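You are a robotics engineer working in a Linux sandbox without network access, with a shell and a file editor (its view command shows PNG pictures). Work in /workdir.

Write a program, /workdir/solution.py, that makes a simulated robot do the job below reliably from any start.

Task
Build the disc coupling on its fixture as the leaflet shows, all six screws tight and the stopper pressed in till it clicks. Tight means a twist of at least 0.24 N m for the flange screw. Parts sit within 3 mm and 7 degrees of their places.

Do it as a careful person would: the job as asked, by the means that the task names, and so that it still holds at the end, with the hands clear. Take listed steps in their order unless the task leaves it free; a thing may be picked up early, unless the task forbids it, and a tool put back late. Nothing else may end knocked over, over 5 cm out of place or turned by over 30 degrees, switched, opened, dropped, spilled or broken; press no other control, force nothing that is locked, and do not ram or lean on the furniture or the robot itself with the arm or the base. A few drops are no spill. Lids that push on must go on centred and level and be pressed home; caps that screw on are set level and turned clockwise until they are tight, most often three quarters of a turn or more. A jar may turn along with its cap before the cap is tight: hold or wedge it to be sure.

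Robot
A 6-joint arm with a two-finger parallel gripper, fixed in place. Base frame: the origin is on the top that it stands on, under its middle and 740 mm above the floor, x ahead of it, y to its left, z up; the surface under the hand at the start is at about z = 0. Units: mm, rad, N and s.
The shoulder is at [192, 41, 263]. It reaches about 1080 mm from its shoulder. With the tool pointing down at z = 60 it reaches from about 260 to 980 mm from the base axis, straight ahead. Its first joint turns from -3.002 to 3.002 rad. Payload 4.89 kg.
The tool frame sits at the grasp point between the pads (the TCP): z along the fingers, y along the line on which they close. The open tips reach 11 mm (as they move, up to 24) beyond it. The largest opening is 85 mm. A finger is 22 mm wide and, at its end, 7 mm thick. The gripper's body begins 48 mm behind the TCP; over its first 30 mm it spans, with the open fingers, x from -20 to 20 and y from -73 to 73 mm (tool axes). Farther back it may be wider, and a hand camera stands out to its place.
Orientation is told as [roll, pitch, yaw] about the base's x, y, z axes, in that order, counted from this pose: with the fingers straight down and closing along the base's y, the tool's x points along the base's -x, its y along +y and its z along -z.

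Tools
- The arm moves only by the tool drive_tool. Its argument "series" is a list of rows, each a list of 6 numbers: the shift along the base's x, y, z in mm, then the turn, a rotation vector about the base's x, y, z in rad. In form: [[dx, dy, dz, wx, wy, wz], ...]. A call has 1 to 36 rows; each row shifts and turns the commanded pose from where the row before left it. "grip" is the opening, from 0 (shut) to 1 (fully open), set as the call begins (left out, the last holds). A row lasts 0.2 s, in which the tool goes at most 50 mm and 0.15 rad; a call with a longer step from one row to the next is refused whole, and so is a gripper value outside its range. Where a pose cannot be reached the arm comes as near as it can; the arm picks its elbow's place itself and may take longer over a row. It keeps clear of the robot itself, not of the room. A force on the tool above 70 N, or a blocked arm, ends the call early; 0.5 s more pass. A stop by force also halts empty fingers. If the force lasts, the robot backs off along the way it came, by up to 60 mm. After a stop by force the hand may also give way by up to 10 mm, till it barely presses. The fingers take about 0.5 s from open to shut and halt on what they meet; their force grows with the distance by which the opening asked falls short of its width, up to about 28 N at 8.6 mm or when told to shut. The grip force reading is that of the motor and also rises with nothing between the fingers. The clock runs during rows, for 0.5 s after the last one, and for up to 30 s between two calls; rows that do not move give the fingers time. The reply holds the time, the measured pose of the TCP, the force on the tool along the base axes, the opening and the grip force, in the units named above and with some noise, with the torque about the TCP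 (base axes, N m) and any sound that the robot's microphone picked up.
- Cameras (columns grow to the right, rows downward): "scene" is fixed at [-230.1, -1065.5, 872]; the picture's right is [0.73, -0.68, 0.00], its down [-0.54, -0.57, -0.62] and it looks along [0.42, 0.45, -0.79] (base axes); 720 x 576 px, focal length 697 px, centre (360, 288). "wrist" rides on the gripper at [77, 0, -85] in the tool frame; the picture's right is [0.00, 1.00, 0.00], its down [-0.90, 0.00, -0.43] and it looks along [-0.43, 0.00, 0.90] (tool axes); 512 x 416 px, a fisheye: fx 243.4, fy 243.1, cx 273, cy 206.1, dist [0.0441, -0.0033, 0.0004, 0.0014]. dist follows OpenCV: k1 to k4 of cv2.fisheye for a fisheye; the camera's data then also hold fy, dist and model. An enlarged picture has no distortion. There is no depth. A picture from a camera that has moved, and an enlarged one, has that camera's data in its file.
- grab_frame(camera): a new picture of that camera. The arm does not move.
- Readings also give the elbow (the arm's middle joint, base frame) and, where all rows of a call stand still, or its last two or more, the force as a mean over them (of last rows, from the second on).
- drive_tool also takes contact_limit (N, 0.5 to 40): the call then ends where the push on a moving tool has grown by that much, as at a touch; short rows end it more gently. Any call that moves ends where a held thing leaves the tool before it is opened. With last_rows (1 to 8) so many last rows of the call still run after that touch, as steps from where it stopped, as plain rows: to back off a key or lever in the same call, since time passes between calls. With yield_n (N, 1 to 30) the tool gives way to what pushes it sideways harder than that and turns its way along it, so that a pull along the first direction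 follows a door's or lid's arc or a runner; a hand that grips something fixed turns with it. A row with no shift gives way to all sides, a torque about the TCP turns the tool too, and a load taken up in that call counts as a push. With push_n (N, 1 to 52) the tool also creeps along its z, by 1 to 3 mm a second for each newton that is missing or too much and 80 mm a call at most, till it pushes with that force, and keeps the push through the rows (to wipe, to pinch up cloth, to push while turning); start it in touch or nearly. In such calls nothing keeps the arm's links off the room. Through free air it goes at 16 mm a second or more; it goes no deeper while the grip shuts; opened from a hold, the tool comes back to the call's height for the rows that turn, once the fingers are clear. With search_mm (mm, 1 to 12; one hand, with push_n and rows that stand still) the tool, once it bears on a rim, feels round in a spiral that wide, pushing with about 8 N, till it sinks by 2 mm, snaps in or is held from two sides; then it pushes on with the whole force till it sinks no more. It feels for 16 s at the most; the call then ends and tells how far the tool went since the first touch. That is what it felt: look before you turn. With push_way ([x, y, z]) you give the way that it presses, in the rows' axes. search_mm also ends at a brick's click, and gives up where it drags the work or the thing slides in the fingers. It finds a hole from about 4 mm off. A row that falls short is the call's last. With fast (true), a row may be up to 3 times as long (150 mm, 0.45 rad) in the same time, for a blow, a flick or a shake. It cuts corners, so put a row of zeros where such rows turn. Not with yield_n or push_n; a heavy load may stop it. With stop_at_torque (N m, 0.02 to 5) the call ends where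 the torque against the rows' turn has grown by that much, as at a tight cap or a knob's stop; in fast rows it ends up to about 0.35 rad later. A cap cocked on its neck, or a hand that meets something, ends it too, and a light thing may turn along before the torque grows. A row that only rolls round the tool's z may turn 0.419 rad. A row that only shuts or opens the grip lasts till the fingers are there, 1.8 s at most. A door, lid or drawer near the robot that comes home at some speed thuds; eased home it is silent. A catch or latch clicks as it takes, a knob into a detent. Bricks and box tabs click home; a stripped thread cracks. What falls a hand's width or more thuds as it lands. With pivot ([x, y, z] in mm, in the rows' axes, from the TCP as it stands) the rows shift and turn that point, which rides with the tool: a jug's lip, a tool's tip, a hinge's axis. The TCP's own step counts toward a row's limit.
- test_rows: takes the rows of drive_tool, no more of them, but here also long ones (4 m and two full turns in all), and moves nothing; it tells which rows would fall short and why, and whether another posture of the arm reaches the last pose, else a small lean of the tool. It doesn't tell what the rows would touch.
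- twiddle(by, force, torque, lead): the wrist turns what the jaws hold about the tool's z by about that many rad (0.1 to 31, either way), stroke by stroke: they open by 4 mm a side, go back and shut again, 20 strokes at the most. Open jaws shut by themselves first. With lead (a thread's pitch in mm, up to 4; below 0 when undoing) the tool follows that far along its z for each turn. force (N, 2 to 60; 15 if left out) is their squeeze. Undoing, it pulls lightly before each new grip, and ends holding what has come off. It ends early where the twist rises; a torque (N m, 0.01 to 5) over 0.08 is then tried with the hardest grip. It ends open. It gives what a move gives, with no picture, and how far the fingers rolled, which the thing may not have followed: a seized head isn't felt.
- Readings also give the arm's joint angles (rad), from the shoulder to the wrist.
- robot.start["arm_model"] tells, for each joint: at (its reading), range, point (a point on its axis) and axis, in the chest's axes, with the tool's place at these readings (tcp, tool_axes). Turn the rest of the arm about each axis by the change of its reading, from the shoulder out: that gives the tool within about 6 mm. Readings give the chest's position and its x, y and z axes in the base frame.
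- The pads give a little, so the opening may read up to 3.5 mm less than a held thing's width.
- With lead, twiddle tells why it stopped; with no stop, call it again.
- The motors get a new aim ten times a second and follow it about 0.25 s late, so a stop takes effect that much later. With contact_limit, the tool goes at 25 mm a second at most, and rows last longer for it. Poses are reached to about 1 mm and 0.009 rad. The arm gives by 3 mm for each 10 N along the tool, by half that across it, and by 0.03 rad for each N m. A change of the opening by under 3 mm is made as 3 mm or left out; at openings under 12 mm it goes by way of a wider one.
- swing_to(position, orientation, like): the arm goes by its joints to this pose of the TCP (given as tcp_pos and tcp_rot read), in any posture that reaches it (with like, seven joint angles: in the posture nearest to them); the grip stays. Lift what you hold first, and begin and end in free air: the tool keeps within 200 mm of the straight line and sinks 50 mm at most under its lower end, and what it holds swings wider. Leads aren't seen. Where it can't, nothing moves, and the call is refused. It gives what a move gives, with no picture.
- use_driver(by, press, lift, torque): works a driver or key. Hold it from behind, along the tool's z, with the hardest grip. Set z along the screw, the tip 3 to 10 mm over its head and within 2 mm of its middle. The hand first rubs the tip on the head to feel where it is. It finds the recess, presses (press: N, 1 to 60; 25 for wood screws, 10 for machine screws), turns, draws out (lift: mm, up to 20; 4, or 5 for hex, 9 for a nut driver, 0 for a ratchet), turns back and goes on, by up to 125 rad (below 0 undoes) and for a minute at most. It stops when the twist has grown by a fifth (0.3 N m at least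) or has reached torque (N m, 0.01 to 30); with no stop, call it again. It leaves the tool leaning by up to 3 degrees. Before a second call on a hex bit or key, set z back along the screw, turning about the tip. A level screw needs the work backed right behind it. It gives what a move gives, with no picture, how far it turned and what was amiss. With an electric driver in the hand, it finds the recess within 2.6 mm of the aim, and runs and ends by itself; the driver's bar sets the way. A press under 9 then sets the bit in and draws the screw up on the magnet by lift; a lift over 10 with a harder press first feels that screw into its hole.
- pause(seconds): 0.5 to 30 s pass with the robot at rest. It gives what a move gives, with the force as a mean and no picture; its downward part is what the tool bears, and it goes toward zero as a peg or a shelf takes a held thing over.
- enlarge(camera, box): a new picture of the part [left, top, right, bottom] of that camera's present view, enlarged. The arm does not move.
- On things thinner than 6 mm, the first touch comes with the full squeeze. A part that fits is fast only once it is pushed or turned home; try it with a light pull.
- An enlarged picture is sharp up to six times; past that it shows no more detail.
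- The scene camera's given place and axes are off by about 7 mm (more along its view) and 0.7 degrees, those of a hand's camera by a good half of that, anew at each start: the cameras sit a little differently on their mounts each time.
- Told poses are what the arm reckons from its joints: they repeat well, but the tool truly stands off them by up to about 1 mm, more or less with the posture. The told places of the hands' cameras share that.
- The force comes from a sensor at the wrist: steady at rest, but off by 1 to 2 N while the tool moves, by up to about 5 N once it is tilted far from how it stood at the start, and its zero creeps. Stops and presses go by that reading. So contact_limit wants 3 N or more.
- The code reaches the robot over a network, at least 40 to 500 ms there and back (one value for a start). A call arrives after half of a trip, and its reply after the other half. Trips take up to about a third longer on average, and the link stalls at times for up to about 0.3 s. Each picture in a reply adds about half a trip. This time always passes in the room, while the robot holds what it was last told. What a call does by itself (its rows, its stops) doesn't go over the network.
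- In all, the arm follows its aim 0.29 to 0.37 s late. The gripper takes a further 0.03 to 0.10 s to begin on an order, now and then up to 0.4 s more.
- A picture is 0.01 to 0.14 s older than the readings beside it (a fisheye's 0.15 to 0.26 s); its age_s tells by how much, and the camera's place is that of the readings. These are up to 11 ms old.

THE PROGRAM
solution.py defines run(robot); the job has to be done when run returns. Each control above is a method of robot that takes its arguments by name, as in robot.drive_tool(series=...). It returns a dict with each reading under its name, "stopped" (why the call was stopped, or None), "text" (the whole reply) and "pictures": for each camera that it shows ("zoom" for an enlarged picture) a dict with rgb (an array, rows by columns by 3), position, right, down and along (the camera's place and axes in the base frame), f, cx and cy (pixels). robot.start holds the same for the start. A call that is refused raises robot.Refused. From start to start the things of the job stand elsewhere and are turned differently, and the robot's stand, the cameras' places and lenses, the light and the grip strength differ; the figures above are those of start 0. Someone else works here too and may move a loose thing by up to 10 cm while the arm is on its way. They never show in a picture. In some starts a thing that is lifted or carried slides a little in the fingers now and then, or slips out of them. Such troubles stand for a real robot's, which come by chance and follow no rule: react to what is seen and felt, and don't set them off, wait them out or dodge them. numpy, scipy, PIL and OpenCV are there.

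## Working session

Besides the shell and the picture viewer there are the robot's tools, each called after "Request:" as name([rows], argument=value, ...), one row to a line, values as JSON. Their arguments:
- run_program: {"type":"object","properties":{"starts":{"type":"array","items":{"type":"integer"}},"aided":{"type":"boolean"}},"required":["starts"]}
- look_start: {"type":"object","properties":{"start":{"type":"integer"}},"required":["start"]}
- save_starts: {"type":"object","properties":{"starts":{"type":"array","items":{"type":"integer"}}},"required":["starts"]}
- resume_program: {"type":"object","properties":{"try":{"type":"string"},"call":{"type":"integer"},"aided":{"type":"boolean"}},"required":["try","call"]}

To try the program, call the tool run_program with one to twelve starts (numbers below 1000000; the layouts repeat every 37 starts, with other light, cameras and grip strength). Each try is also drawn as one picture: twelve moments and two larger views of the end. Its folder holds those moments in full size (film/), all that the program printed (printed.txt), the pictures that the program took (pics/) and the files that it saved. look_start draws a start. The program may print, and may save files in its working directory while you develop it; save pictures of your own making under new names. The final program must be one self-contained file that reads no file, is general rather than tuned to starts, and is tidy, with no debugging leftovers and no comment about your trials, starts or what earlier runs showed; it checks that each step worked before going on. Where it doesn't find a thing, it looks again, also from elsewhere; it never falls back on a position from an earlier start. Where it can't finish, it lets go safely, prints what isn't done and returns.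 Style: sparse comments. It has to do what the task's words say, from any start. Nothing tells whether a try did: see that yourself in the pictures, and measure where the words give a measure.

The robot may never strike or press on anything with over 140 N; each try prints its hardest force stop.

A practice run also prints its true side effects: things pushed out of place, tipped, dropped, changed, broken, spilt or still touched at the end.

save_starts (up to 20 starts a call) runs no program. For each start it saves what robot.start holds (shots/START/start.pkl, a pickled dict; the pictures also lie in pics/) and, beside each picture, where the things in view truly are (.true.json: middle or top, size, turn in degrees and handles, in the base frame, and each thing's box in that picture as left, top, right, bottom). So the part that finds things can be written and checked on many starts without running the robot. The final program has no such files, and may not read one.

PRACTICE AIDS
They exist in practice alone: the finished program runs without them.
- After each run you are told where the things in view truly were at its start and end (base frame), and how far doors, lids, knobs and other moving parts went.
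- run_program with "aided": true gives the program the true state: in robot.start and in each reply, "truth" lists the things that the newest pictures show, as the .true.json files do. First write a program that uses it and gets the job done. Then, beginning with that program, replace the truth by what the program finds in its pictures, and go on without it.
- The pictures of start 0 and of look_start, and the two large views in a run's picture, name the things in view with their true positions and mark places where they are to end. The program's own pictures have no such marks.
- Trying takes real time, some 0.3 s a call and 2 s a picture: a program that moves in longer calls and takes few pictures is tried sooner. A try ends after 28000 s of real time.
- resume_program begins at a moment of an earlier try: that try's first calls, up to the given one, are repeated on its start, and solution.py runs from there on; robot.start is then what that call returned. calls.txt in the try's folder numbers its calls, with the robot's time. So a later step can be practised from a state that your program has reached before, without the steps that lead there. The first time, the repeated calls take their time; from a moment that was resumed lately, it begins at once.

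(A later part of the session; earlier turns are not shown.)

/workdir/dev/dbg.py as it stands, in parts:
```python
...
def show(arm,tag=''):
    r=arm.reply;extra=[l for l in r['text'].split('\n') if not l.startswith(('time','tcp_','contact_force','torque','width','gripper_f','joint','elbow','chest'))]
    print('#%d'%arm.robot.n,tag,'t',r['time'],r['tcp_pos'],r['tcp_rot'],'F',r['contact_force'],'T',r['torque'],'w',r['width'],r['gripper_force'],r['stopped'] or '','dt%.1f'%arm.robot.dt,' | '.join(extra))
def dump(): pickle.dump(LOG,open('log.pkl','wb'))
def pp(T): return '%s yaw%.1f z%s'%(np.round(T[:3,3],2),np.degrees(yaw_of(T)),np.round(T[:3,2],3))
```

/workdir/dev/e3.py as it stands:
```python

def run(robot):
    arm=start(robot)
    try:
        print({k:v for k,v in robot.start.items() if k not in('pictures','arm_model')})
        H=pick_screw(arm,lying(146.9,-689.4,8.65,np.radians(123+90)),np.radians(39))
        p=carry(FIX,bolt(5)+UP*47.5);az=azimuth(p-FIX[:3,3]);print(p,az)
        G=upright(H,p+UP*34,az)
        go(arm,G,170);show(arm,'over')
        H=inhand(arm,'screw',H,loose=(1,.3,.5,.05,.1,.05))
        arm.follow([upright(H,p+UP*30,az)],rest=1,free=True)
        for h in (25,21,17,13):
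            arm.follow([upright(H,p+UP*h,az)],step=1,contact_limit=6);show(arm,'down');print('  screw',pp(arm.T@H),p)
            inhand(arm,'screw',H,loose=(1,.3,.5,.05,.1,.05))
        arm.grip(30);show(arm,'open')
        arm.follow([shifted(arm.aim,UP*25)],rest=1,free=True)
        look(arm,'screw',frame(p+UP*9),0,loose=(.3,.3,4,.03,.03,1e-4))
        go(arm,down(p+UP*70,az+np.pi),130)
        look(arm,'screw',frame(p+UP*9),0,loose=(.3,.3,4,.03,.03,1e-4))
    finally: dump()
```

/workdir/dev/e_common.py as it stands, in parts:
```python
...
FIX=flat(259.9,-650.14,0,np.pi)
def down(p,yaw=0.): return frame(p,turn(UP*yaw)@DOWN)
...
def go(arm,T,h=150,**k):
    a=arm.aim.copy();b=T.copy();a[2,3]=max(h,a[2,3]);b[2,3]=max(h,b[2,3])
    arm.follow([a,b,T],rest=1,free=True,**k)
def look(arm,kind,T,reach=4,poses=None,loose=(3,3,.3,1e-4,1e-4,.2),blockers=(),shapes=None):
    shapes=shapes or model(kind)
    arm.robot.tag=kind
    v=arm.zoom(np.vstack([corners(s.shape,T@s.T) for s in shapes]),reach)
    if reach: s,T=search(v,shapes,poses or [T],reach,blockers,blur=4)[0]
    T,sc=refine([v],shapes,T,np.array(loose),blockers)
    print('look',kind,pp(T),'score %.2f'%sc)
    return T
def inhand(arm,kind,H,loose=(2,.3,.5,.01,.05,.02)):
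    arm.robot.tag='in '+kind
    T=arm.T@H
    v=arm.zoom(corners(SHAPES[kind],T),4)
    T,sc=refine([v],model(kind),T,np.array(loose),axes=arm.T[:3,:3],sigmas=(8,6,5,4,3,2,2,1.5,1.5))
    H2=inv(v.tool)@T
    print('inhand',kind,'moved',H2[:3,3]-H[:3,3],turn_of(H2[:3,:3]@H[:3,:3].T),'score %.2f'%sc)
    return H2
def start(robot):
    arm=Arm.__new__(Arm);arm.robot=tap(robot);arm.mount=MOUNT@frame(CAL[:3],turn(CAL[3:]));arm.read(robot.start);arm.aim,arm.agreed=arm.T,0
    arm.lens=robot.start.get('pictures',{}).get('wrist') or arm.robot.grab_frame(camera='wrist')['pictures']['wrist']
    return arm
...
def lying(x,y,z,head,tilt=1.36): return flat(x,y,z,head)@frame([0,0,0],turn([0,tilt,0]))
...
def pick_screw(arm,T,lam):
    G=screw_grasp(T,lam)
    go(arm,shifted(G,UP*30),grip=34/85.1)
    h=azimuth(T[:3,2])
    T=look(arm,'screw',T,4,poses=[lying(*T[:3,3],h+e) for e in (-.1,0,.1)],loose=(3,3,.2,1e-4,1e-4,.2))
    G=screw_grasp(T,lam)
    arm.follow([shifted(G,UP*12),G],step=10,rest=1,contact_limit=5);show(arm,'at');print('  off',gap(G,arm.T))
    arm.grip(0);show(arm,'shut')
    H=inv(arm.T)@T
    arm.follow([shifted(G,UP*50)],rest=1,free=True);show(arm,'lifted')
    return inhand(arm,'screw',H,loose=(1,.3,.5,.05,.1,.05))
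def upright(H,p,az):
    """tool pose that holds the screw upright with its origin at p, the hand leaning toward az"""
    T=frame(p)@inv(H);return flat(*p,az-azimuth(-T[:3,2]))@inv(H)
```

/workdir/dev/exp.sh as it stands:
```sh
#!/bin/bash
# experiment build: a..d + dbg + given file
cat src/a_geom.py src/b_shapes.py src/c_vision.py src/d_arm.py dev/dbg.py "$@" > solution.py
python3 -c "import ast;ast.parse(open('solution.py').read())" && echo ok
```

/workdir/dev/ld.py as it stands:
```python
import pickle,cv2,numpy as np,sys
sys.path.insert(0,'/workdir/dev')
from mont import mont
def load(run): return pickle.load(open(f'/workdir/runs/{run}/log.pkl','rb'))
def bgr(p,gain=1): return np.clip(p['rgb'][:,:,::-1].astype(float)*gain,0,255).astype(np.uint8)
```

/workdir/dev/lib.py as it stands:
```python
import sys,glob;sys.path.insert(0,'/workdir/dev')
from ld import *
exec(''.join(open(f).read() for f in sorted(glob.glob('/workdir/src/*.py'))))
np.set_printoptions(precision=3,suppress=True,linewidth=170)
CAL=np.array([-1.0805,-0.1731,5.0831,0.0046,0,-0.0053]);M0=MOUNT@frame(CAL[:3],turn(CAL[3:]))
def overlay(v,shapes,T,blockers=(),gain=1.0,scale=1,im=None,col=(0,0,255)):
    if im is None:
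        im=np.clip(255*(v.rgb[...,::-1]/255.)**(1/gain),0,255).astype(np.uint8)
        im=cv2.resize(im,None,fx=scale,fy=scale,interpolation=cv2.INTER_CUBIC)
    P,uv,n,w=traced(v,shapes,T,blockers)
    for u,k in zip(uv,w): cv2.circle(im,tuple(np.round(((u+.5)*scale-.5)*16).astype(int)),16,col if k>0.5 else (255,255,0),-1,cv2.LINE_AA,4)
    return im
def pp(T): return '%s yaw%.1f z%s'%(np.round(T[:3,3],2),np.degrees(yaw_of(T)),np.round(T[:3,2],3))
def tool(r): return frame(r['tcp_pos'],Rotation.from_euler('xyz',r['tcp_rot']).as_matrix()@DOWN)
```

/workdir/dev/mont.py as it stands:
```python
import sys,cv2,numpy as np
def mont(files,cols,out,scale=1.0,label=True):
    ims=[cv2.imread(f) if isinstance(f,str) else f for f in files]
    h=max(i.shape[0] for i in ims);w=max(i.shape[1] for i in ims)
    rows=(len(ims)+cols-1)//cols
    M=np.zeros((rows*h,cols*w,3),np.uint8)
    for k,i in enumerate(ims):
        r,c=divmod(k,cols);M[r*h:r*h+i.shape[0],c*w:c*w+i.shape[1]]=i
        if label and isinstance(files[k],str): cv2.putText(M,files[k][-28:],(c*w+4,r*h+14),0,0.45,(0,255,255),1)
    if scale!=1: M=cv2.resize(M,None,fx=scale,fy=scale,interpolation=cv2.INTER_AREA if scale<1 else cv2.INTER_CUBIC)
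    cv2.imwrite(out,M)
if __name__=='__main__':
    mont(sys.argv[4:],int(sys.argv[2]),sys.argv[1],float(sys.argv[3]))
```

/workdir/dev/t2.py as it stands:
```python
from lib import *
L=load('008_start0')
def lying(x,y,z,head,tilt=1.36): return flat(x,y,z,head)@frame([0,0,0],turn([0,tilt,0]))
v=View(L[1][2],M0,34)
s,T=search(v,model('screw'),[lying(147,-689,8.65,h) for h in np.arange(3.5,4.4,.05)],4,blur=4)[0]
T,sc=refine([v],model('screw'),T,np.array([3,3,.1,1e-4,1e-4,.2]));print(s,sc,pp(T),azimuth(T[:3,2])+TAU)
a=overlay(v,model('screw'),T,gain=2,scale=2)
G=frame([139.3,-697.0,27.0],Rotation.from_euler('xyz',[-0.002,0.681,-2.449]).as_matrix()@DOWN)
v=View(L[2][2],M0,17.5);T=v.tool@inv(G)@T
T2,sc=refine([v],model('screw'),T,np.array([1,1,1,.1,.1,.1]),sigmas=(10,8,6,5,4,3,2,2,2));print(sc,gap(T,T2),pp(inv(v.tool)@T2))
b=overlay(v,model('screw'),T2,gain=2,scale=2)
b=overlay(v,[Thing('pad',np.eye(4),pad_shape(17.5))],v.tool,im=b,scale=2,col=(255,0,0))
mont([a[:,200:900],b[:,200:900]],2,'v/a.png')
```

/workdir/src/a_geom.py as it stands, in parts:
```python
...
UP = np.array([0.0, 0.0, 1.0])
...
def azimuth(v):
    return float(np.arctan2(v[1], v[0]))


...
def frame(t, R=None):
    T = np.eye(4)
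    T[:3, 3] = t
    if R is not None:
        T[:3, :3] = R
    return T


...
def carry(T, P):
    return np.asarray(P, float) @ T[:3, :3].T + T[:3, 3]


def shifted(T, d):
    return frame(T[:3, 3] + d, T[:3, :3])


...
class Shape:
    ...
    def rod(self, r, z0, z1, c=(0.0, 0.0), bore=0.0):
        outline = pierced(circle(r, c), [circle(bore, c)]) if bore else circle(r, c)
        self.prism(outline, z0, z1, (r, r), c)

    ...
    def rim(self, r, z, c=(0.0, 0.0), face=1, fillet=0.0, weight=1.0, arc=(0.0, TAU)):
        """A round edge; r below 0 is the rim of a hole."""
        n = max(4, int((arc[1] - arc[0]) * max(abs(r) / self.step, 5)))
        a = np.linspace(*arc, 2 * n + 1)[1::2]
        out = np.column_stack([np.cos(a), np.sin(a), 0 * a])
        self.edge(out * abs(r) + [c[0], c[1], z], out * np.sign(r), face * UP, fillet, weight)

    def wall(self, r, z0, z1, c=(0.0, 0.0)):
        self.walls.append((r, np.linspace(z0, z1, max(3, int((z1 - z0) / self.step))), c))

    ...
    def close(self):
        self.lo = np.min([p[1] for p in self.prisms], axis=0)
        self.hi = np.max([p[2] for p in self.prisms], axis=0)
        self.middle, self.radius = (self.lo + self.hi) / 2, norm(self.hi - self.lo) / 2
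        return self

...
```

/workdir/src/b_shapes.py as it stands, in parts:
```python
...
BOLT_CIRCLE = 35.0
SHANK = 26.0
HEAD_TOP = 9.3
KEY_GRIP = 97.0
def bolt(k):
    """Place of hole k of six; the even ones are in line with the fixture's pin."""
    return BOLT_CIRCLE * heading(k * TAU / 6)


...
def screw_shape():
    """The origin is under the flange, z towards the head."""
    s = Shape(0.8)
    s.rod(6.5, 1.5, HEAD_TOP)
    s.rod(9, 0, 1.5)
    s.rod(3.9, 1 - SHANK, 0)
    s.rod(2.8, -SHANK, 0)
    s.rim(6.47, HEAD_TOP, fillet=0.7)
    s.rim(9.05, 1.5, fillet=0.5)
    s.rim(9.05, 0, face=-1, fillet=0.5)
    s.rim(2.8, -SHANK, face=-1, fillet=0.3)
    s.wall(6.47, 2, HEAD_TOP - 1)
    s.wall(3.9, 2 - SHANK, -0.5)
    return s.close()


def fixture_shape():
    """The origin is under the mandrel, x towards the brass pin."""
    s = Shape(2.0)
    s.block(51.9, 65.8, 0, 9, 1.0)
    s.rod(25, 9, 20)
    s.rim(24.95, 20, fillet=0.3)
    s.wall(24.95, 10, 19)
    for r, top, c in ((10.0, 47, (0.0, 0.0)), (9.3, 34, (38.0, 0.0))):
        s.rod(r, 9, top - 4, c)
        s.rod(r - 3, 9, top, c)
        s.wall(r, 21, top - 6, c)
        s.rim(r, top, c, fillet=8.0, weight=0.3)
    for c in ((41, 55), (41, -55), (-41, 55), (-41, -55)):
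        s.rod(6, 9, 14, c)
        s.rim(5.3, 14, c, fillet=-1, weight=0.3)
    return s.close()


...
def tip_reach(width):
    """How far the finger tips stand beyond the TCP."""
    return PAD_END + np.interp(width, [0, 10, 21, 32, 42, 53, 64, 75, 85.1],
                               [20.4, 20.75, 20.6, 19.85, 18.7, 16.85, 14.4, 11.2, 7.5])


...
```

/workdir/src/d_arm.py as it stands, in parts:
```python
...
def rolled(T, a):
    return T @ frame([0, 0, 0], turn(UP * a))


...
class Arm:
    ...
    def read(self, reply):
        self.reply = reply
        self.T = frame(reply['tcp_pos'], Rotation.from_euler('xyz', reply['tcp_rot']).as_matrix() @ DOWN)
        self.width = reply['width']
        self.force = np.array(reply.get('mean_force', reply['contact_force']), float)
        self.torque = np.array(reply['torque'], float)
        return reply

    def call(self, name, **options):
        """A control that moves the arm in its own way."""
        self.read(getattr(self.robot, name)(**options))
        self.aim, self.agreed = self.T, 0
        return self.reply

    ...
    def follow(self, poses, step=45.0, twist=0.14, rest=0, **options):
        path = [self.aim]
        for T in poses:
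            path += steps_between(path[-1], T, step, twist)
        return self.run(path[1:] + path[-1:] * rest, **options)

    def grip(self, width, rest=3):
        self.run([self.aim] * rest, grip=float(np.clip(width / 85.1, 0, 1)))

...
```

View /workdir/v/a.png

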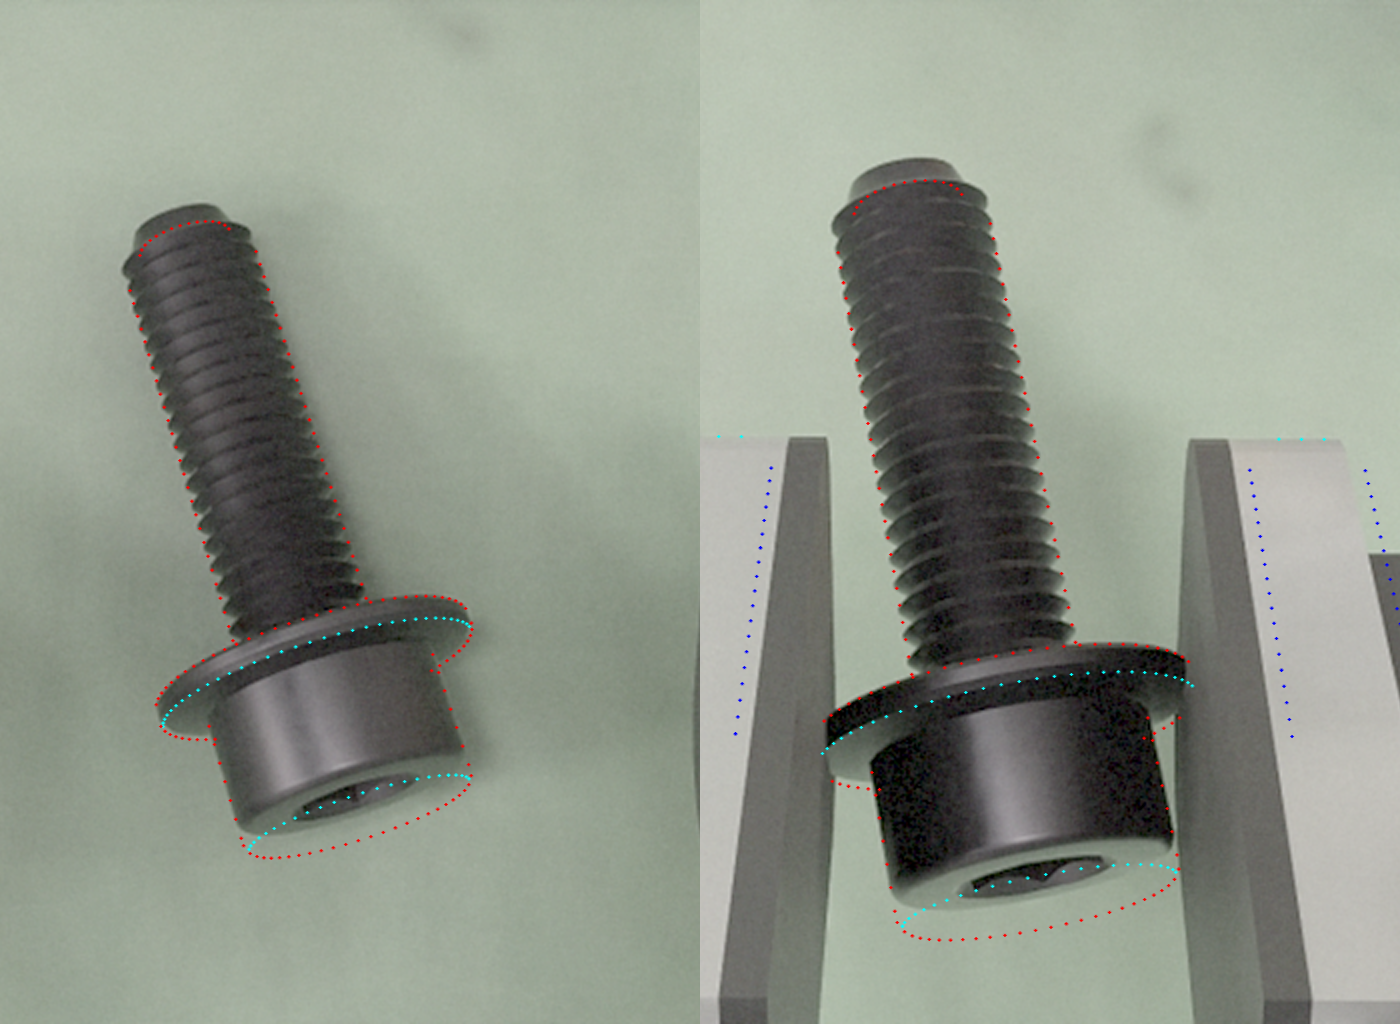

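```bash
cd /workdir; python3 - <<'E'
s=open('src/b_shapes.py').read()
s=s.replace("SHANK = 26.0\nHEAD_TOP = 9.3","SHANK = 27.3\nHEAD_TOP = 8.0")
a=s.index("    s.rim(6.47, HEAD_TOP");b=s.index("def fixture_shape")
s=s[:a]+'''    s.rim(6.47, HEAD_TOP, fillet=0.5, weight=0.7)
    s.rim(-3.3, HEAD_TOP, weight=0.3)
    s.rim(9.0, 1.5, fillet=0.3, weight=0.7)
    s.rim(9.0, 0, face=-1, fillet=0.3)
    s.rim(2.7, -SHANK, face=-1, fillet=0.3, weight=2.0)
    s.wall(6.47, 2, HEAD_TOP - 1)
    s.wall(3.7, 2 - SHANK, -0.5)
    return s.close()


'''+s[b:]
s=s.replace("s.rod(3.9, 1 - SHANK, 0)\n    s.rod(2.8, -SHANK, 0)","s.rod(3.8, 1.3 - SHANK, 0)\n    s.rod(2.7, -SHANK, 0)")
open('src/b_shapes.py','w').write(s)
s=open('dev/e_common.py').read()
s=s.replace("for e in (-.1,0,.1)]","for e in np.arange(-.4,.41,.08)]")
open('dev/e_common.py','w').write(s)
E
python3 dev/t2.py; sed -i 's/np.radians(123+90)/4.02/; /print({k:v/d' dev/e3.py; dev/exp.sh dev/e_common.py dev/e3.py
```

```text
0.7953969975099241 0.8142865081700073 [ 146.73 -689.92    8.64] yaw-129.8 z[-0.626 -0.751  0.209] 4.017881107175471
0.7694697552451982 [ 0.288 -0.23  -0.52  -0.     0.003  0.009] [-3.88 -0.3  21.16] yaw177.1 z[-0.612  0.186 -0.769]
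ok
```

Request:
resume_program(try="006_start0", call=152)

```text
start 0: the program ran to its end; ended at 297 s after 23 calls; force stops 0; side effects: none; picture: runs/009_start0/film.png
truly, at the start (base frame, mm): thick lobed hub middle [115.0, -493.0, 16.0], turned -115.0 degrees; flex disc middle [394.0, -613.0, 6.0], turned -89.0 degrees; thin lobed hub middle [322.0, -387.0, 16.0], turned 75.0 degrees; spacer bush middle [248.0, -815.0, 8.0], turned -18.0 degrees; spacer bush middle [128.0, -809.0, 8.0], turned -124.0 degrees; spacer bush middle [245.0, -536.0, 8.0], turned -100.0 degrees; spacer bush middle [272.0, -750.0, 8.0], turned -147.0 degrees; spacer bush middle [427.0, -951.0, 8.0], turned -162.0 degrees; spacer bush middle [159.0, -764.0, 8.0], turned 65.0 degrees; flange screw middle [432.0, -712.0, 7.0], turned 110.0 degrees; flange screw middle [211.0, -816.0, 7.0], turned -21.0 degrees; flange screw middle [314.0, -615.0, 11.0], turned -62.0 degrees; flange screw middle [153.0, -682.0, 7.0], turned 123.0 degrees; flange screw middle [287.0, -951.0, 7.0], turned -26.0 degrees; flange screw middle [212.0, -745.0, 7.0], turned -116.0 degrees; bore stopper middle [89.0, -865.0, 9.0], turned -16.0 degrees
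truly, at the end (base frame, mm): thick lobed hub middle [260.0, -650.0, 36.0], turned -90.0 degrees; flex disc middle [260.0, -650.0, 42.0], turned -90.0 degrees; thin lobed hub middle [322.0, -387.0, 16.0], turned 75.0 degrees; spacer bush middle [248.0, -815.0, 8.0], turned -18.0 degrees; spacer bush middle [242.0, -620.0, 39.0], turned -125.0 degrees; spacer bush middle [242.0, -680.0, 39.0], turned -101.0 degrees; spacer bush middle [272.0, -750.0, 8.0], turned -147.0 degrees; spacer bush middle [427.0, -951.0, 8.0], turned -162.0 degrees; spacer bush middle [294.0, -650.0, 39.0], turned 66.0 degrees; flange screw middle [432.0, -712.0, 7.0], turned 110.0 degrees; flange screw middle [211.0, -816.0, 7.0], turned -21.0 degrees; flange screw middle [314.0, -615.0, 11.0], turned -62.0 degrees; flange screw middle [242.0, -620.0, 42.0], turned 153.0 degrees; flange screw middle [287.0, -951.0, 7.0], turned -26.0 degrees; flange screw middle [212.0, -745.0, 7.0], turned -116.0 degrees; bore stopper middle [89.0, -865.0, 9.0], turned -16.0 degrees
look screw [ 146.66 -689.84    8.6 ] yaw-129.6 z[-0.624 -0.753  0.209] score 0.78
#4 at t 265.9 [138.9, -698.7, 27.1] [-0.007, 0.679, -2.271] F [1.3, 1.8, 0.2] T [-0.16, 0.13, -0.04] w 34.3 0.0  dt1.7 
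  off [-0.488 -0.092  0.415  0.002  0.005 -0.004]
#5 shut t 267.8 [138.9, -698.8, 27.1] [-0.007, 0.679, -2.271] F [1.4, 1.5, -0.2] T [-0.12, 0.11, -0.03] w 17.5 28.1  dt1.6 mean force: [1.36, 1.85, -0.21]
#6 lifted t 269.5 [139.1, -698.7, 77.0] [-0.007, 0.679, -2.271] F [1.2, 1.9, -0.8] T [-0.12, 0.07, -0.06] w 17.5 27.4  dt1.7 
inhand screw moved [-0.361 -0.334  0.248] [ 0.003 -0.    -0.   ] score 0.79
[ 242.4   -619.829   47.5  ] 2.0943951023931953
#8 over t 275.2 [234.2, -605.3, 97.3] [0.007, -0.681, -1.058] F [-4.1, -2.2, 0.3] T [0.25, -0.43, 0.45] w 17.5 27.6  dt3.9 
inhand screw moved [-0.081 -0.007  0.077] [ 0.001 -0.     0.001] score 0.77
#11 down t 279.9 [234.1, -605.7, 88.3] [0.007, -0.681, -1.058] F [-3.6, -1.6, 0.8] T [0.22, -0.34, 0.37] w 17.5 27.6  dt2.1 
  screw [ 242.13 -619.72   72.87] yaw-60.2 z[-0.  0.  1.] [ 242.4   -619.829   47.5  ]
inhand screw moved [ 0.017 -0.092 -0.426] [ 0.001 -0.033  0.001] score 0.71
#13 down t 282.6 [234.2, -605.6, 84.1] [0.007, -0.681, -1.058] F [-4.0, -2.0, 0.5] T [0.24, -0.4, 0.42] w 17.5 27.9  dt1.8 
  screw [ 242.23 -619.62   68.67] yaw-60.2 z[-0.  0.  1.] [ 242.4   -619.829   47.5  ]
inhand screw moved [ 0.628 -0.061 -0.123] [ 0.009  0.077 -0.006] score 0.52
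#15 down t 285.3 [234.3, -605.5, 80.0] [0.007, -0.681, -1.058] F [-3.8, -2.0, 0.3] T [0.23, -0.39, 0.42] w 17.5 27.8  dt1.9 
  screw [ 242.33 -619.52   64.57] yaw-60.2 z[-0.  0.  1.] [ 242.4   -619.829   47.5  ]
inhand screw moved [ 0.091 -0.107 -0.065] [ 0.005  0.01  -0.003] score 0.60
#17 down t 288.0 [234.0, -605.6, 75.8] [0.007, -0.681, -1.058] F [-4.5, -1.9, 0.5] T [0.23, -0.45, 0.47] w 17.5 27.9  dt2.2 
  screw [ 242.03 -619.62   60.37] yaw-60.2 z[-0.  0.  1.] [ 242.4   -619.829   47.5  ]
inhand screw moved [ 0.094  0.055 -0.085] [-0.008  0.009  0.008] score 0.58
#19 open t 290.7 [234.0, -605.5, 75.7] [0.007, -0.681, -1.058] F [-4.2, -1.6, 0.9] T [0.22, -0.42, 0.44] w 29.7 0.0  dt2.0 mean force: [-4.19, -1.71, 0.62]
look screw [ 242.31 -619.86   56.32] yaw0.0 z[ 0.004 -0.004  1.   ] score 0.23
look screw [ 242.26 -619.91   54.59] yaw-0.0 z[0.004 0.001 1.   ] score 0.40
```

```bash
cd /workdir; cat > dev/e4.py <<'E'

def run(robot):
    arm=start(robot)
    try:
        p=carry(FIX,bolt(5)+UP*47.5);az=azimuth(p-FIX[:3,3])
        T=look(arm,'screw',frame(p+UP*4.2),0,loose=(.3,.3,1,.03,.03,1e-4))
        G=down(T[:3,3]+UP*(2.3+tip_reach(13)),az+np.pi)
        arm.follow([shifted(G,UP*12)],rest=1,free=True,grip=22/85.1)
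        arm.follow([G],rest=1,step=4,contact_limit=5);show(arm,'at')
        for by in (0.5,1.0,2.0,4.0):
            arm.call('twiddle',by=by,force=15,lead=1.25);show(arm,'tw');print(arm.reply['joint angles'])
            look(arm,'screw',frame(p+UP*(arm.T[2,3]-2.3-tip_reach(13)-47.5)),0,loose=(.3,.3,1,.03,.03,1e-4))
        arm.call('twiddle',by=30,force=15,lead=1.25,torque=0.35);show(arm,'tw');print(arm.reply)
        look(arm,'screw',frame(p),0,loose=(.3,.3,1,.03,.03,1e-4))
        arm.grip(0,5);show(arm,'grip')
        for k in range(10):
            arm.follow([rolled(arm.aim,0.04)],rest=2);show(arm,'turn')
        arm.grip(25)
        look(arm,'screw',frame(p),0,loose=(.3,.3,1,.03,.03,1e-4))
    finally: dump()
E
dev/exp.sh dev/e_common.py dev/e4.py; tail -3 runs/009_start0/calls.txt
```

```text
ok
173 292.7 s enlarge
174 295.8 s drive_tool
175 296.3 s enlarge
```

Request:
resume_program(try="009_start0", call=174)

```text
start 0: the program ran to its end; ended at 340 s after 27 calls; force stops 0; side effects: none; picture: runs/010_start0/film.png
truly, at the start (base frame, mm): thick lobed hub middle [115.0, -493.0, 16.0], turned -115.0 degrees; flex disc middle [394.0, -613.0, 6.0], turned -89.0 degrees; thin lobed hub middle [322.0, -387.0, 16.0], turned 75.0 degrees; spacer bush middle [248.0, -815.0, 8.0], turned -18.0 degrees; spacer bush middle [128.0, -809.0, 8.0], turned -124.0 degrees; spacer bush middle [245.0, -536.0, 8.0], turned -100.0 degrees; spacer bush middle [272.0, -750.0, 8.0], turned -147.0 degrees; spacer bush middle [427.0, -951.0, 8.0], turned -162.0 degrees; spacer bush middle [159.0, -764.0, 8.0], turned 65.0 degrees; flange screw middle [432.0, -712.0, 7.0], turned 110.0 degrees; flange screw middle [211.0, -816.0, 7.0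], turned -21.0 degrees; flange screw middle [314.0, -615.0, 11.0], turned -62.0 degrees; flange screw middle [153.0, -682.0, 7.0], turned 123.0 degrees; flange screw middle [287.0, -951.0, 7.0], turned -26.0 degrees; flange screw middle [212.0, -745.0, 7.0], turned -116.0 degrees; bore stopper middle [89.0, -865.0, 9.0], turned -16.0 degrees
truly, at the end (base frame, mm): thick lobed hub middle [260.0, -650.0, 36.0], turned -90.0 degrees; flex disc middle [260.0, -650.0, 42.0], turned -90.0 degrees; thin lobed hub middle [322.0, -387.0, 16.0], turned 75.0 degrees; spacer bush middle [248.0, -815.0, 8.0], turned -18.0 degrees; spacer bush middle [242.0, -620.0, 39.0], turned -125.0 degrees; spacer bush middle [242.0, -680.0, 39.0], turned -101.0 degrees; spacer bush middle [272.0, -750.0, 8.0], turned -147.0 degrees; spacer bush middle [427.0, -951.0, 8.0], turned -162.0 degrees; spacer bush middle [294.0, -650.0, 39.0], turned 66.0 degrees; flange screw middle [432.0, -712.0, 7.0], turned 110.0 degrees; flange screw middle [211.0, -816.0, 7.0], turned -21.0 degrees; flange screw middle [314.0, -615.0, 11.0], turned -62.0 degrees; flange screw middle [73.0, -684.0, 7.0], turned 29.0 degrees; flange screw middle [287.0, -951.0, 7.0], turned -26.0 degrees; flange screw middle [212.0, -745.0, 7.0], turned -116.0 degrees; bore stopper middle [89.0, -865.0, 9.0], turned -16.0 degrees
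.2, -0.0, 262.9]\nchest axes: [[1.0, 0.0, 0.0], [0.0, 1.0, 0.0], [0.0, 0.0, 1.0]]\nfingers rolled: 0.0\nstrokes: 0\nstopped: the jaws are shut, and hold nothing', 'time': 317.3, 'tcp_pos': [242.8, -619.7, 79.2], 'tcp_rot': [-0.002, 0.0, -1.042], 'contact_force': [-0.6, -0.2, -0.4], 'mean force': [-0.68, -0.01, -0.27], 'torque': [0.03, -0.08, 0.02], 'width': 0.0, 'gripper_force': 22.7, 'joint angles': [-1.492, 0.651, 0.0, 1.716, 2.368, 1.571, -0.45], 'elbow': [87.0, -256.0, 601.1], 'chest position': [0.2, -0.0, 262.9], 'chest axes': [[1.0, 0.0, 0.0], [0.0, 1.0, 0.0], [0.0, 0.0, 1.0]], 'fingers rolled': 0.0, 'strokes': 0, 'pictures': {}}
look screw [ 242.36 -619.86   47.54] yaw-0.0 z[0.003 0.004 1.   ] score 0.27
#15 grip t 320.1 [242.8, -619.7, 79.2] [-0.002, 0.0, -1.042] F [-0.7, -0.2, -0.5] T [0.03, -0.1, 0.02] w 0.0 22.4  dt1.2 mean force: [-0.7, -0.01, -0.26]
#16 turn t 322.0 [242.8, -619.7, 79.1] [-0.002, 0.0, -1.077] F [-0.8, 0.1, 0.1] T [-0.02, -0.1, 0.01] w 0.0 23.4  dt1.1 mean force: [-0.64, -0.05, -0.03]
#17 turn t 323.7 [242.8, -619.7, 79.1] [-0.001, 0.0, -1.122] F [-0.7, 0.1, -0.1] T [-0.01, -0.09, 0.01] w 0.0 23.0  dt1.1 mean force: [-0.68, -0.02, -0.18]
#18 turn t 325.4 [242.8, -619.7, 79.1] [-0.002, 0.0, -1.157] F [-0.9, 0.1, -0.2] T [-0.01, -0.12, 0.02] w 0.0 22.0  dt1.1 mean force: [-0.89, 0.02, -0.26]
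#19 turn t 327.1 [242.8, -619.7, 79.0] [-0.002, 0.0, -1.201] F [-0.6, 0.2, -0.6] T [-0.04, -0.08, 0.02] w 0.0 22.3  dt0.9 mean force: [-0.65, 0.05, -0.19]
#20 turn t 328.9 [242.8, -619.6, 79.0] [-0.002, 0.0, -1.237] F [-0.8, 0.3, -0.2] T [-0.05, -0.11, 0.02] w 0.0 22.2  dt0.9 mean force: [-0.79, -0.01, -0.29]
#21 turn t 330.7 [242.7, -619.7, 79.0] [-0.002, 0.0, -1.283] F [-0.8, -0.1, -0.1] T [0.02, -0.1, 0.01] w 0.0 22.8  dt1.1 mean force: [-0.77, 0.01, -0.22]
#22 turn t 332.4 [242.7, -619.7, 78.9] [-0.002, 0.0, -1.318] F [-1.1, 0.1, -0.1] T [-0.02, -0.16, 0.01] w 0.0 22.7  dt1.0 mean force: [-0.74, -0.19, -0.3]
#23 turn t 334.1 [242.7, -619.7, 78.9] [-0.002, 0.0, -1.361] F [-0.8, -0.2, -0.2] T [0.03, -0.12, 0.01] w 0.0 22.3  dt1.6 mean force: [-0.71, -0.08, 0.0]
#24 turn t 335.9 [242.7, -619.7, 78.8] [-0.002, 0.0, -1.403] F [-0.4, 0.1, 0.0] T [-0.02, -0.05, 0.01] w 0.0 22.3  dt1.2 mean force: [-0.69, 0.11, -0.11]
#25 turn t 337.6 [242.7, -619.7, 78.8] [-0.002, 0.0, -1.436] F [-0.7, 0.1, -0.2] T [-0.01, -0.1, 0.02] w 0.0 22.2  dt0.8 mean force: [-0.65, -0.11, -0.03]
look screw [ 242.35 -619.89   47.86] yaw-0.0 z[0.007 0.008 1.   ] score 0.19
```

```bash
cd /workdir; cut -c1-1200 runs/010_start0/printed.txt
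```

```text
look screw [ 242.49 -619.92   52.37] yaw-0.0 z[-0.003 -0.006  1.   ] score 0.24
#4 at t 300.8 [242.8, -619.7, 79.1] [-0.002, 0.0, -1.042] F [-0.5, 0.2, -0.3] T [-0.03, -0.08, 0.02] w 22.1 0.0  dt1.1 
#5 tw t 303.7 [242.8, -619.7, 79.2] [-0.002, 0.0, -1.042] F [-0.7, 0.0, -0.5] T [0.0, -0.1, 0.02] w 0.0 22.5 the jaws are shut, and hold nothing dt1.5 mean force: [-0.64, 0.06, -0.23] | fingers rolled: 0.0 | strokes: 0 | stopped: the jaws are shut, and hold nothing
[-1.492, 0.651, 0.0, 1.716, 2.368, 1.571, -0.45]
look screw [ 242.41 -619.83   52.7 ] yaw0.0 z[ 0.001 -0.     1.   ] score 0.13
#7 tw t 307.0 [242.8, -619.7, 79.2] [-0.002, 0.0, -1.042] F [-0.3, 0.1, -0.5] T [-0.01, -0.03, 0.02] w 0.0 22.6 the jaws are shut, and hold nothing dt1.6 mean force: [-0.63, 0.07, -0.28] | fingers rolled: 0.0 | strokes: 0 | stopped: the jaws are shut, and hold nothing
[-1.492, 0.651, 0.0, 1.716, 2.368, 1.571, -0.45]
look screw [ 242.42 -619.83   52.75] yaw-0.0 z[0.002 0.002 1.   ] score 0.12
#9 tw t 310.6 [242.8, -619.7, 79.2] [-0.002, 0.0, -1.042] F [-0.7, 0.3, 0.0] T [-0.05, -0.09, 0.02] w 0.0 22.9 the jaws are shut, and hold nothing dt1.8 mean force: [-0.62, 0.03, -0.29] | fingers rolled: 0.0 | strokes: 0 | stopped: the jaws are shut, and hold nothing
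[-1.492, 0.651, 0.0, 1.716, 2.368, 1.571, -0.45]
look screw [ 242.38 -619.79   52.43] yaw0.0 z[ 0.004 -0.011  1.   ] score 0.14
#11 tw t 313.9 [242.8, -619.7, 79.2] [-0.002, 0.0, -1.042] F [-0.6, -0.1, -0.3] T [0.01, -0.08, 0.02] w 0.0 22.6 the jaws are shut, and hold nothing dt1.7 mean force: [-0.64, 0.04, -0.24] | fingers rolled: 0.0 | strokes: 0 | stopped: the jaws are shut, and hold nothing
[-1.492, 0.651, 0.0, 1.716, 2.368, 1.571, -0.45]
look screw [ 242.33 -619.8    52.33] yaw0.0 z[ 0.008 -0.012  1.   ] score 0.17
#13 tw t 317.3 [242.8, -619.7, 79.2] [-0.002, 0.0, -1.042] F [-0.6, -0.2, -0.4] T [0.03, -0.08, 0.02] w 0.0 22.7 the jaws are shut, and hold nothing dt1.5 mean force: [-0.68, -0.01, -0.27] | fingers rolled: 0.0 | strokes: 0 | stopped: the jaws are shut, and hold nothing
{'stopped': 'the jaws are shut, and hold nothing', 'text': 'time: 317.3\ntcp_pos: [242.8, -619.7, 79.2]\ntcp_rot: [-0.002, 0.0, -1.042]\ncontact_force: [-0.6, -0.2, -0.4]\nmean force: [-0.68, -0.01, -0.27]\ntorque: [0.03, -0.08, 0.02]\nwidth: 0.0\ngripper_force: 22.7\njoint angles: [-1.492, 0.651, 0.0, 1.716, 2.368, 1.571, -0.45]\nelbow: [87.0, -256.0, 601.1]\nchest position: [0.2, -0.0, 262.9]\nchest axes: [[1.0, 0.0, 0.0], [0.0, 1.0, 0.0], [0.0, 0.0, 1.0]]\nfingers rolled: 0.0\nstrokes: 0\nstopped: the jaws are shut, and hold nothing', 'time': 317.3, 'tcp_pos': [242.8, -619.7, 79.2], 'tcp_rot': [-0.002, 0.0, -1.042], 'contact_force': [-0.6, -0.2, -0.4], 'mean force': [-0.68, -0.01, -0.27], 'torque': [0.03, -0.08, 0.02], 'width': 0.0, 'gripper_force': 22.7, 'joint angles': [-1.492, 0.651, 0.0, 1.716, 2.368, 1.571, -0.45], 'elbow': [87.0, -256.0, 601.1], 'chest position': [0.2, -0.0, 262.9], 'chest axes': [[1.0, 0.0, 0.0], [0.0, 1.0, 0.0], [0.0, 0.0, 1.0]], 'fingers rolled': 0.0, 'strokes':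 0, 'pictures': {}}
look screw [ 242.36 -619.86   47.54] yaw-0.0 z[0.003 0.004 1.   ] score 0.27
#15 grip t 320.1 [242.8, -619.7, 79.2] [-0.002, 0.0, -1.042] F [-0.7, -0.2, -0.5] T [0.03, -0.1, 0.02] w 0.0 22.4  dt1.2 mean force: [-0.7, -0.01, -0.26]
#16 turn t 322.0 [242.8, -619.7, 79.1] [-0.002, 0.0, -1.077] F [-0.8, 0.1, 0.1] T [-0.02, -0.1, 0.01] w 0.0 23.4  dt1.1 mean force: [-0.64, -0.05, -0.03]
#17 turn t 323.7 [242.8, -619.7, 79.1] [-0.001, 0.0, -1.122] F [-0.7, 0.1, -0.1] T [-0.01, -0.09, 0.01] w 0.0 23.0  dt1.1 mean force: [-0.68, -0.02, -0.18]
#18 turn t 325.4 [242.8, -619.7, 79.1] [-0.002, 0.0, -1.157] F [-0.9, 0.1, -0.2] T [-0.01, -0.12, 0.02] w 0.0 22.0  dt1.1 mean force: [-0.89, 0.02, -0.26]
#19 turn t 327.1 [242.8, -619.7, 79.0] [-0.002, 0.0, -1.201] F [-0.6, 0.2, -0.6] T [-0.04, -0.08, 0.02] w 0.0 22.3  dt0.9 mean force: [-0.65, 0.05, -0.19]
#20 turn t 328.9 [242.8, -619.6, 79.0] [-0.002, 0.0, -1.237] F [-0.8, 0.3, -0.2] T [-0.05, -0.11, 0.02] w 0.0 22.2  dt0.9 mean force: [-0.79, -0.01, -0.29]
#21 turn t 330.7 [242.7, -619.7, 79.0] [-0.002, 0.0, -1.283] F [-0.8, -0.1, -0.1] T [0.02, -0.1, 0.01] w 0.0 22.8  dt1.1 mean force: [-0.77, 0.01, -0.22]
#22 turn t 332.4 [242.7, -619.7, 78.9] [-0.002, 0.0, -1.318] F [-1.1, 0.1, -0.1] T [-0.02, -0.16, 0.01] w 0.0 22.7  dt1.0 mean force: [-0.74, -0.19, -0.3]
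#23 turn t 334.1 [242.7, -619.7, 78.9] [-0.002, 0.0, -1.361] F [-0.8, -0.2, -0.2] T [0.03, -0.12, 0.01] w 0.0 22.3  dt1.6 mean force: [-0.71, -0.08, 0.0]
#24 turn t 335.9 [242.7, -619.7, 78.8] [-0.002, 0.0, -1.403] F [-0.4, 0.1, 0.0] T [-0.02, -0.05, 0.01] w 0.0 22.3  dt1.2 mean force: [-0.69, 0.11, -0.11]
#25 turn t 337.6 [242.7, -619.7, 78.8] [-0.002, 0.0, -1.436] F [-0.7, 0.1, -0.2] T [-0.01, -0.1, 0.02] w 0.0 22.2  dt0.8 mean force: [-0.65, -0.11, -0.03]
look screw [ 242.35 -619.89   47.86] yaw-0.0 z[0.007 0.008 1.   ] score 0.19
```

```bash
cd /workdir; python3 - <<'E'
import sys;sys.path.insert(0,'dev')
from ld import *
L=load('009_start0');K=load('010_start0')
mont([bgr(p,1.3) for t,r,p in L[4:]+K[:2]],4,'v/a.png',0.6)
E
ls runs/010_start0 runs/010_start0/film; sed -n 150,180p runs/010_start0/calls.txt;  sed -n 150,180p runs/009_start0/calls.txt
```

```text
runs/010_start0:
calls.txt
film
film.png
log.pkl
pics
printed.txt
solution.py

runs/010_start0/film:
00_254s.png
01_268s.png
02_268s.png
03_282s.png
04_282s.png
05_299s.png
06_299s.png
07_314s.png
08_314s.png
09_332s.png
10_332s.png
11_340s.png
150 252.6 s drive_tool
151 254.3 s drive_tool
152 256.1 s drive_tool
153 256.5 s grab_frame
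154 262.5 s drive_tool
155 263.0 s enlarge
156 265.9 s drive_tool
157 267.8 s drive_tool
158 269.4 s drive_tool
159 269.8 s enlarge
160 275.0 s drive_tool
161 275.5 s enlarge
162 277.4 s drive_tool
163 279.8 s drive_tool
164 280.2 s enlarge
165 282.4 s drive_tool
166 282.9 s enlarge
167 285.1 s drive_tool
168 285.6 s enlarge
169 287.9 s drive_tool
170 288.3 s enlarge
171 290.5 s drive_tool
172 292.1 s drive_tool
173 292.6 s enlarge
174 295.6 s drive_tool
175 296.1 s grab_frame
176 296.8 s enlarge
177 298.6 s drive_tool
178 300.8 s drive_tool
179 303.7 s twiddle
180 304.1 s enlarge
150 252.6 s drive_tool
151 254.3 s drive_tool
152 256.1 s drive_tool
153 256.5 s grab_frame
154 262.5 s drive_tool
155 263.0 s enlarge
156 265.9 s drive_tool
157 267.8 s drive_tool
158 269.5 s drive_tool
159 270.0 s enlarge
160 275.2 s drive_tool
161 275.6 s enlarge
162 277.6 s drive_tool
163 279.9 s drive_tool
164 280.4 s enlarge
165 282.6 s drive_tool
166 283.1 s enlarge
167 285.3 s drive_tool
168 285.8 s enlarge
169 288.0 s drive_tool
170 288.5 s enlarge
171 290.7 s drive_tool
172 292.2 s drive_tool
173 292.7 s enlarge
174 295.8 s drive_tool
175 296.3 s enlarge
```

View /workdir/v/a.png

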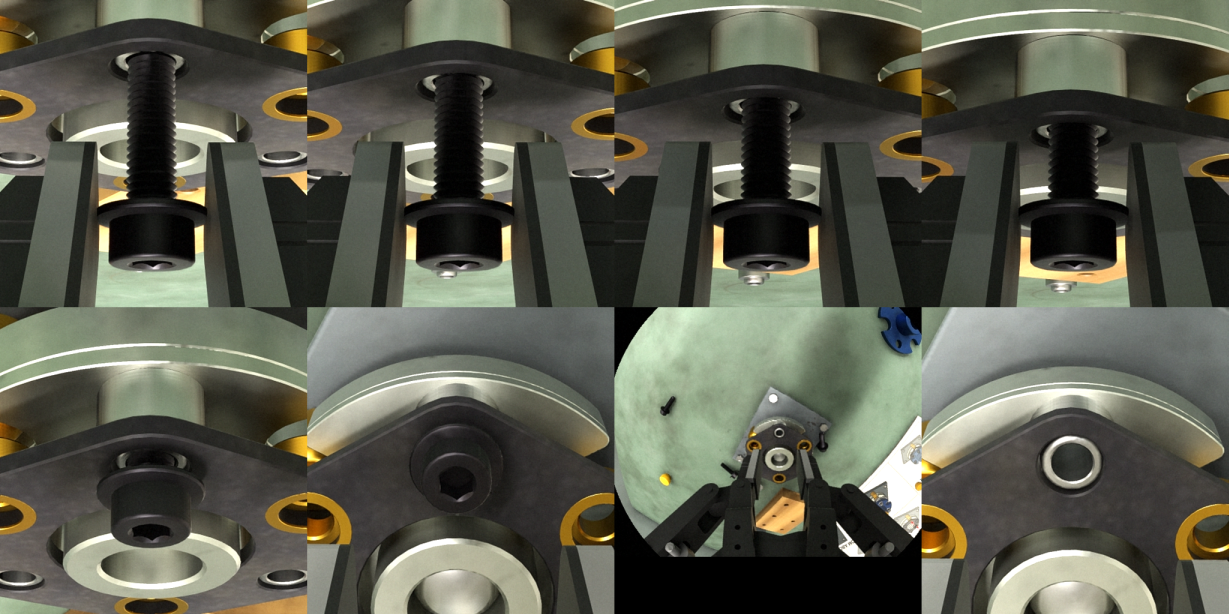

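```bash
cd /workdir; python3 dev/mont.py v/a.png 2 0.8 runs/010_start0/film/00*.png runs/010_start0/film/01*.png runs/010_start0/film/03*.png runs/010_start0/film/05*.png
```

```text
(no output)
```

View /workdir/v/a.png

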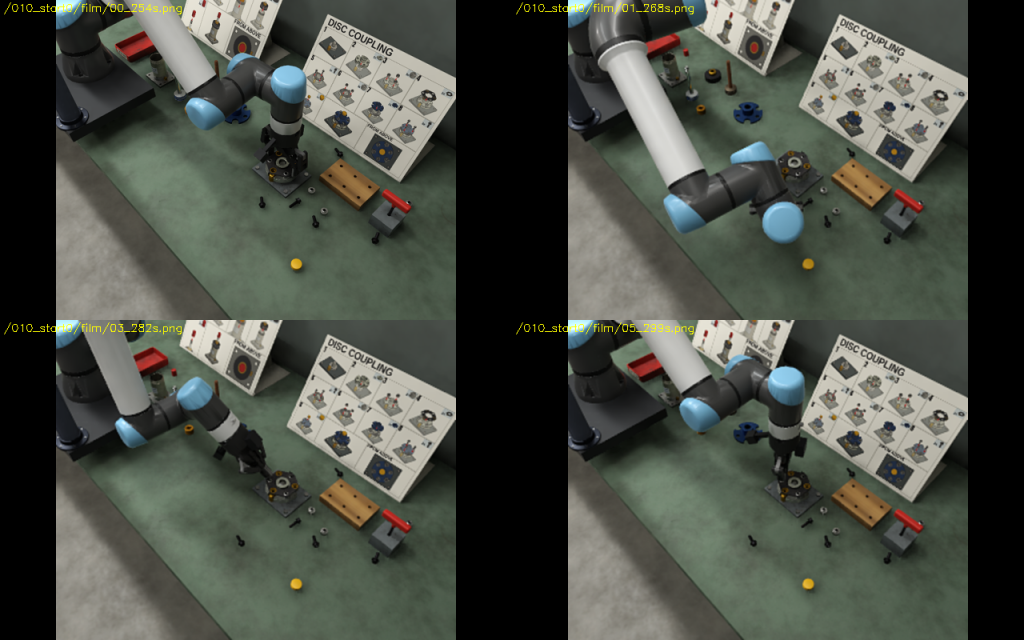

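```bash
cd /workdir; cat >> dev/e_common.py <<'E'
def insert(arm,T,p,az,lam=39):
    H=pick_screw(arm,T,np.radians(lam))
    go(arm,upright(H,p+UP*34,az),170)
    H=inhand(arm,'screw',H,loose=(1,.3,.5,.05,.1,.05))
    arm.follow([upright(H,p+UP*31,az)],rest=1,free=True)
    arm.follow([upright(H,p+UP*13,az)],step=2,contact_limit=6);show(arm,'down');print('  screw',pp(arm.T@H),p)
    arm.grip(30)
    arm.follow([shifted(arm.aim,UP*25)],rest=1,free=True)
E
python3 - <<'E'
s=open('dev/e4.py').read()
s=s.replace("        T=look(","        insert(arm,lying(146.9,-689.4,8.65,4.02),p,az)\n        go(arm,down(p+UP*70,az+np.pi),130)\n        T=look(",1).replace(";print(arm.reply)","")
open('dev/e4.py','w').write(s)
E
dev/exp.sh dev/e_common.py dev/e4.py
```

```text
ok
```

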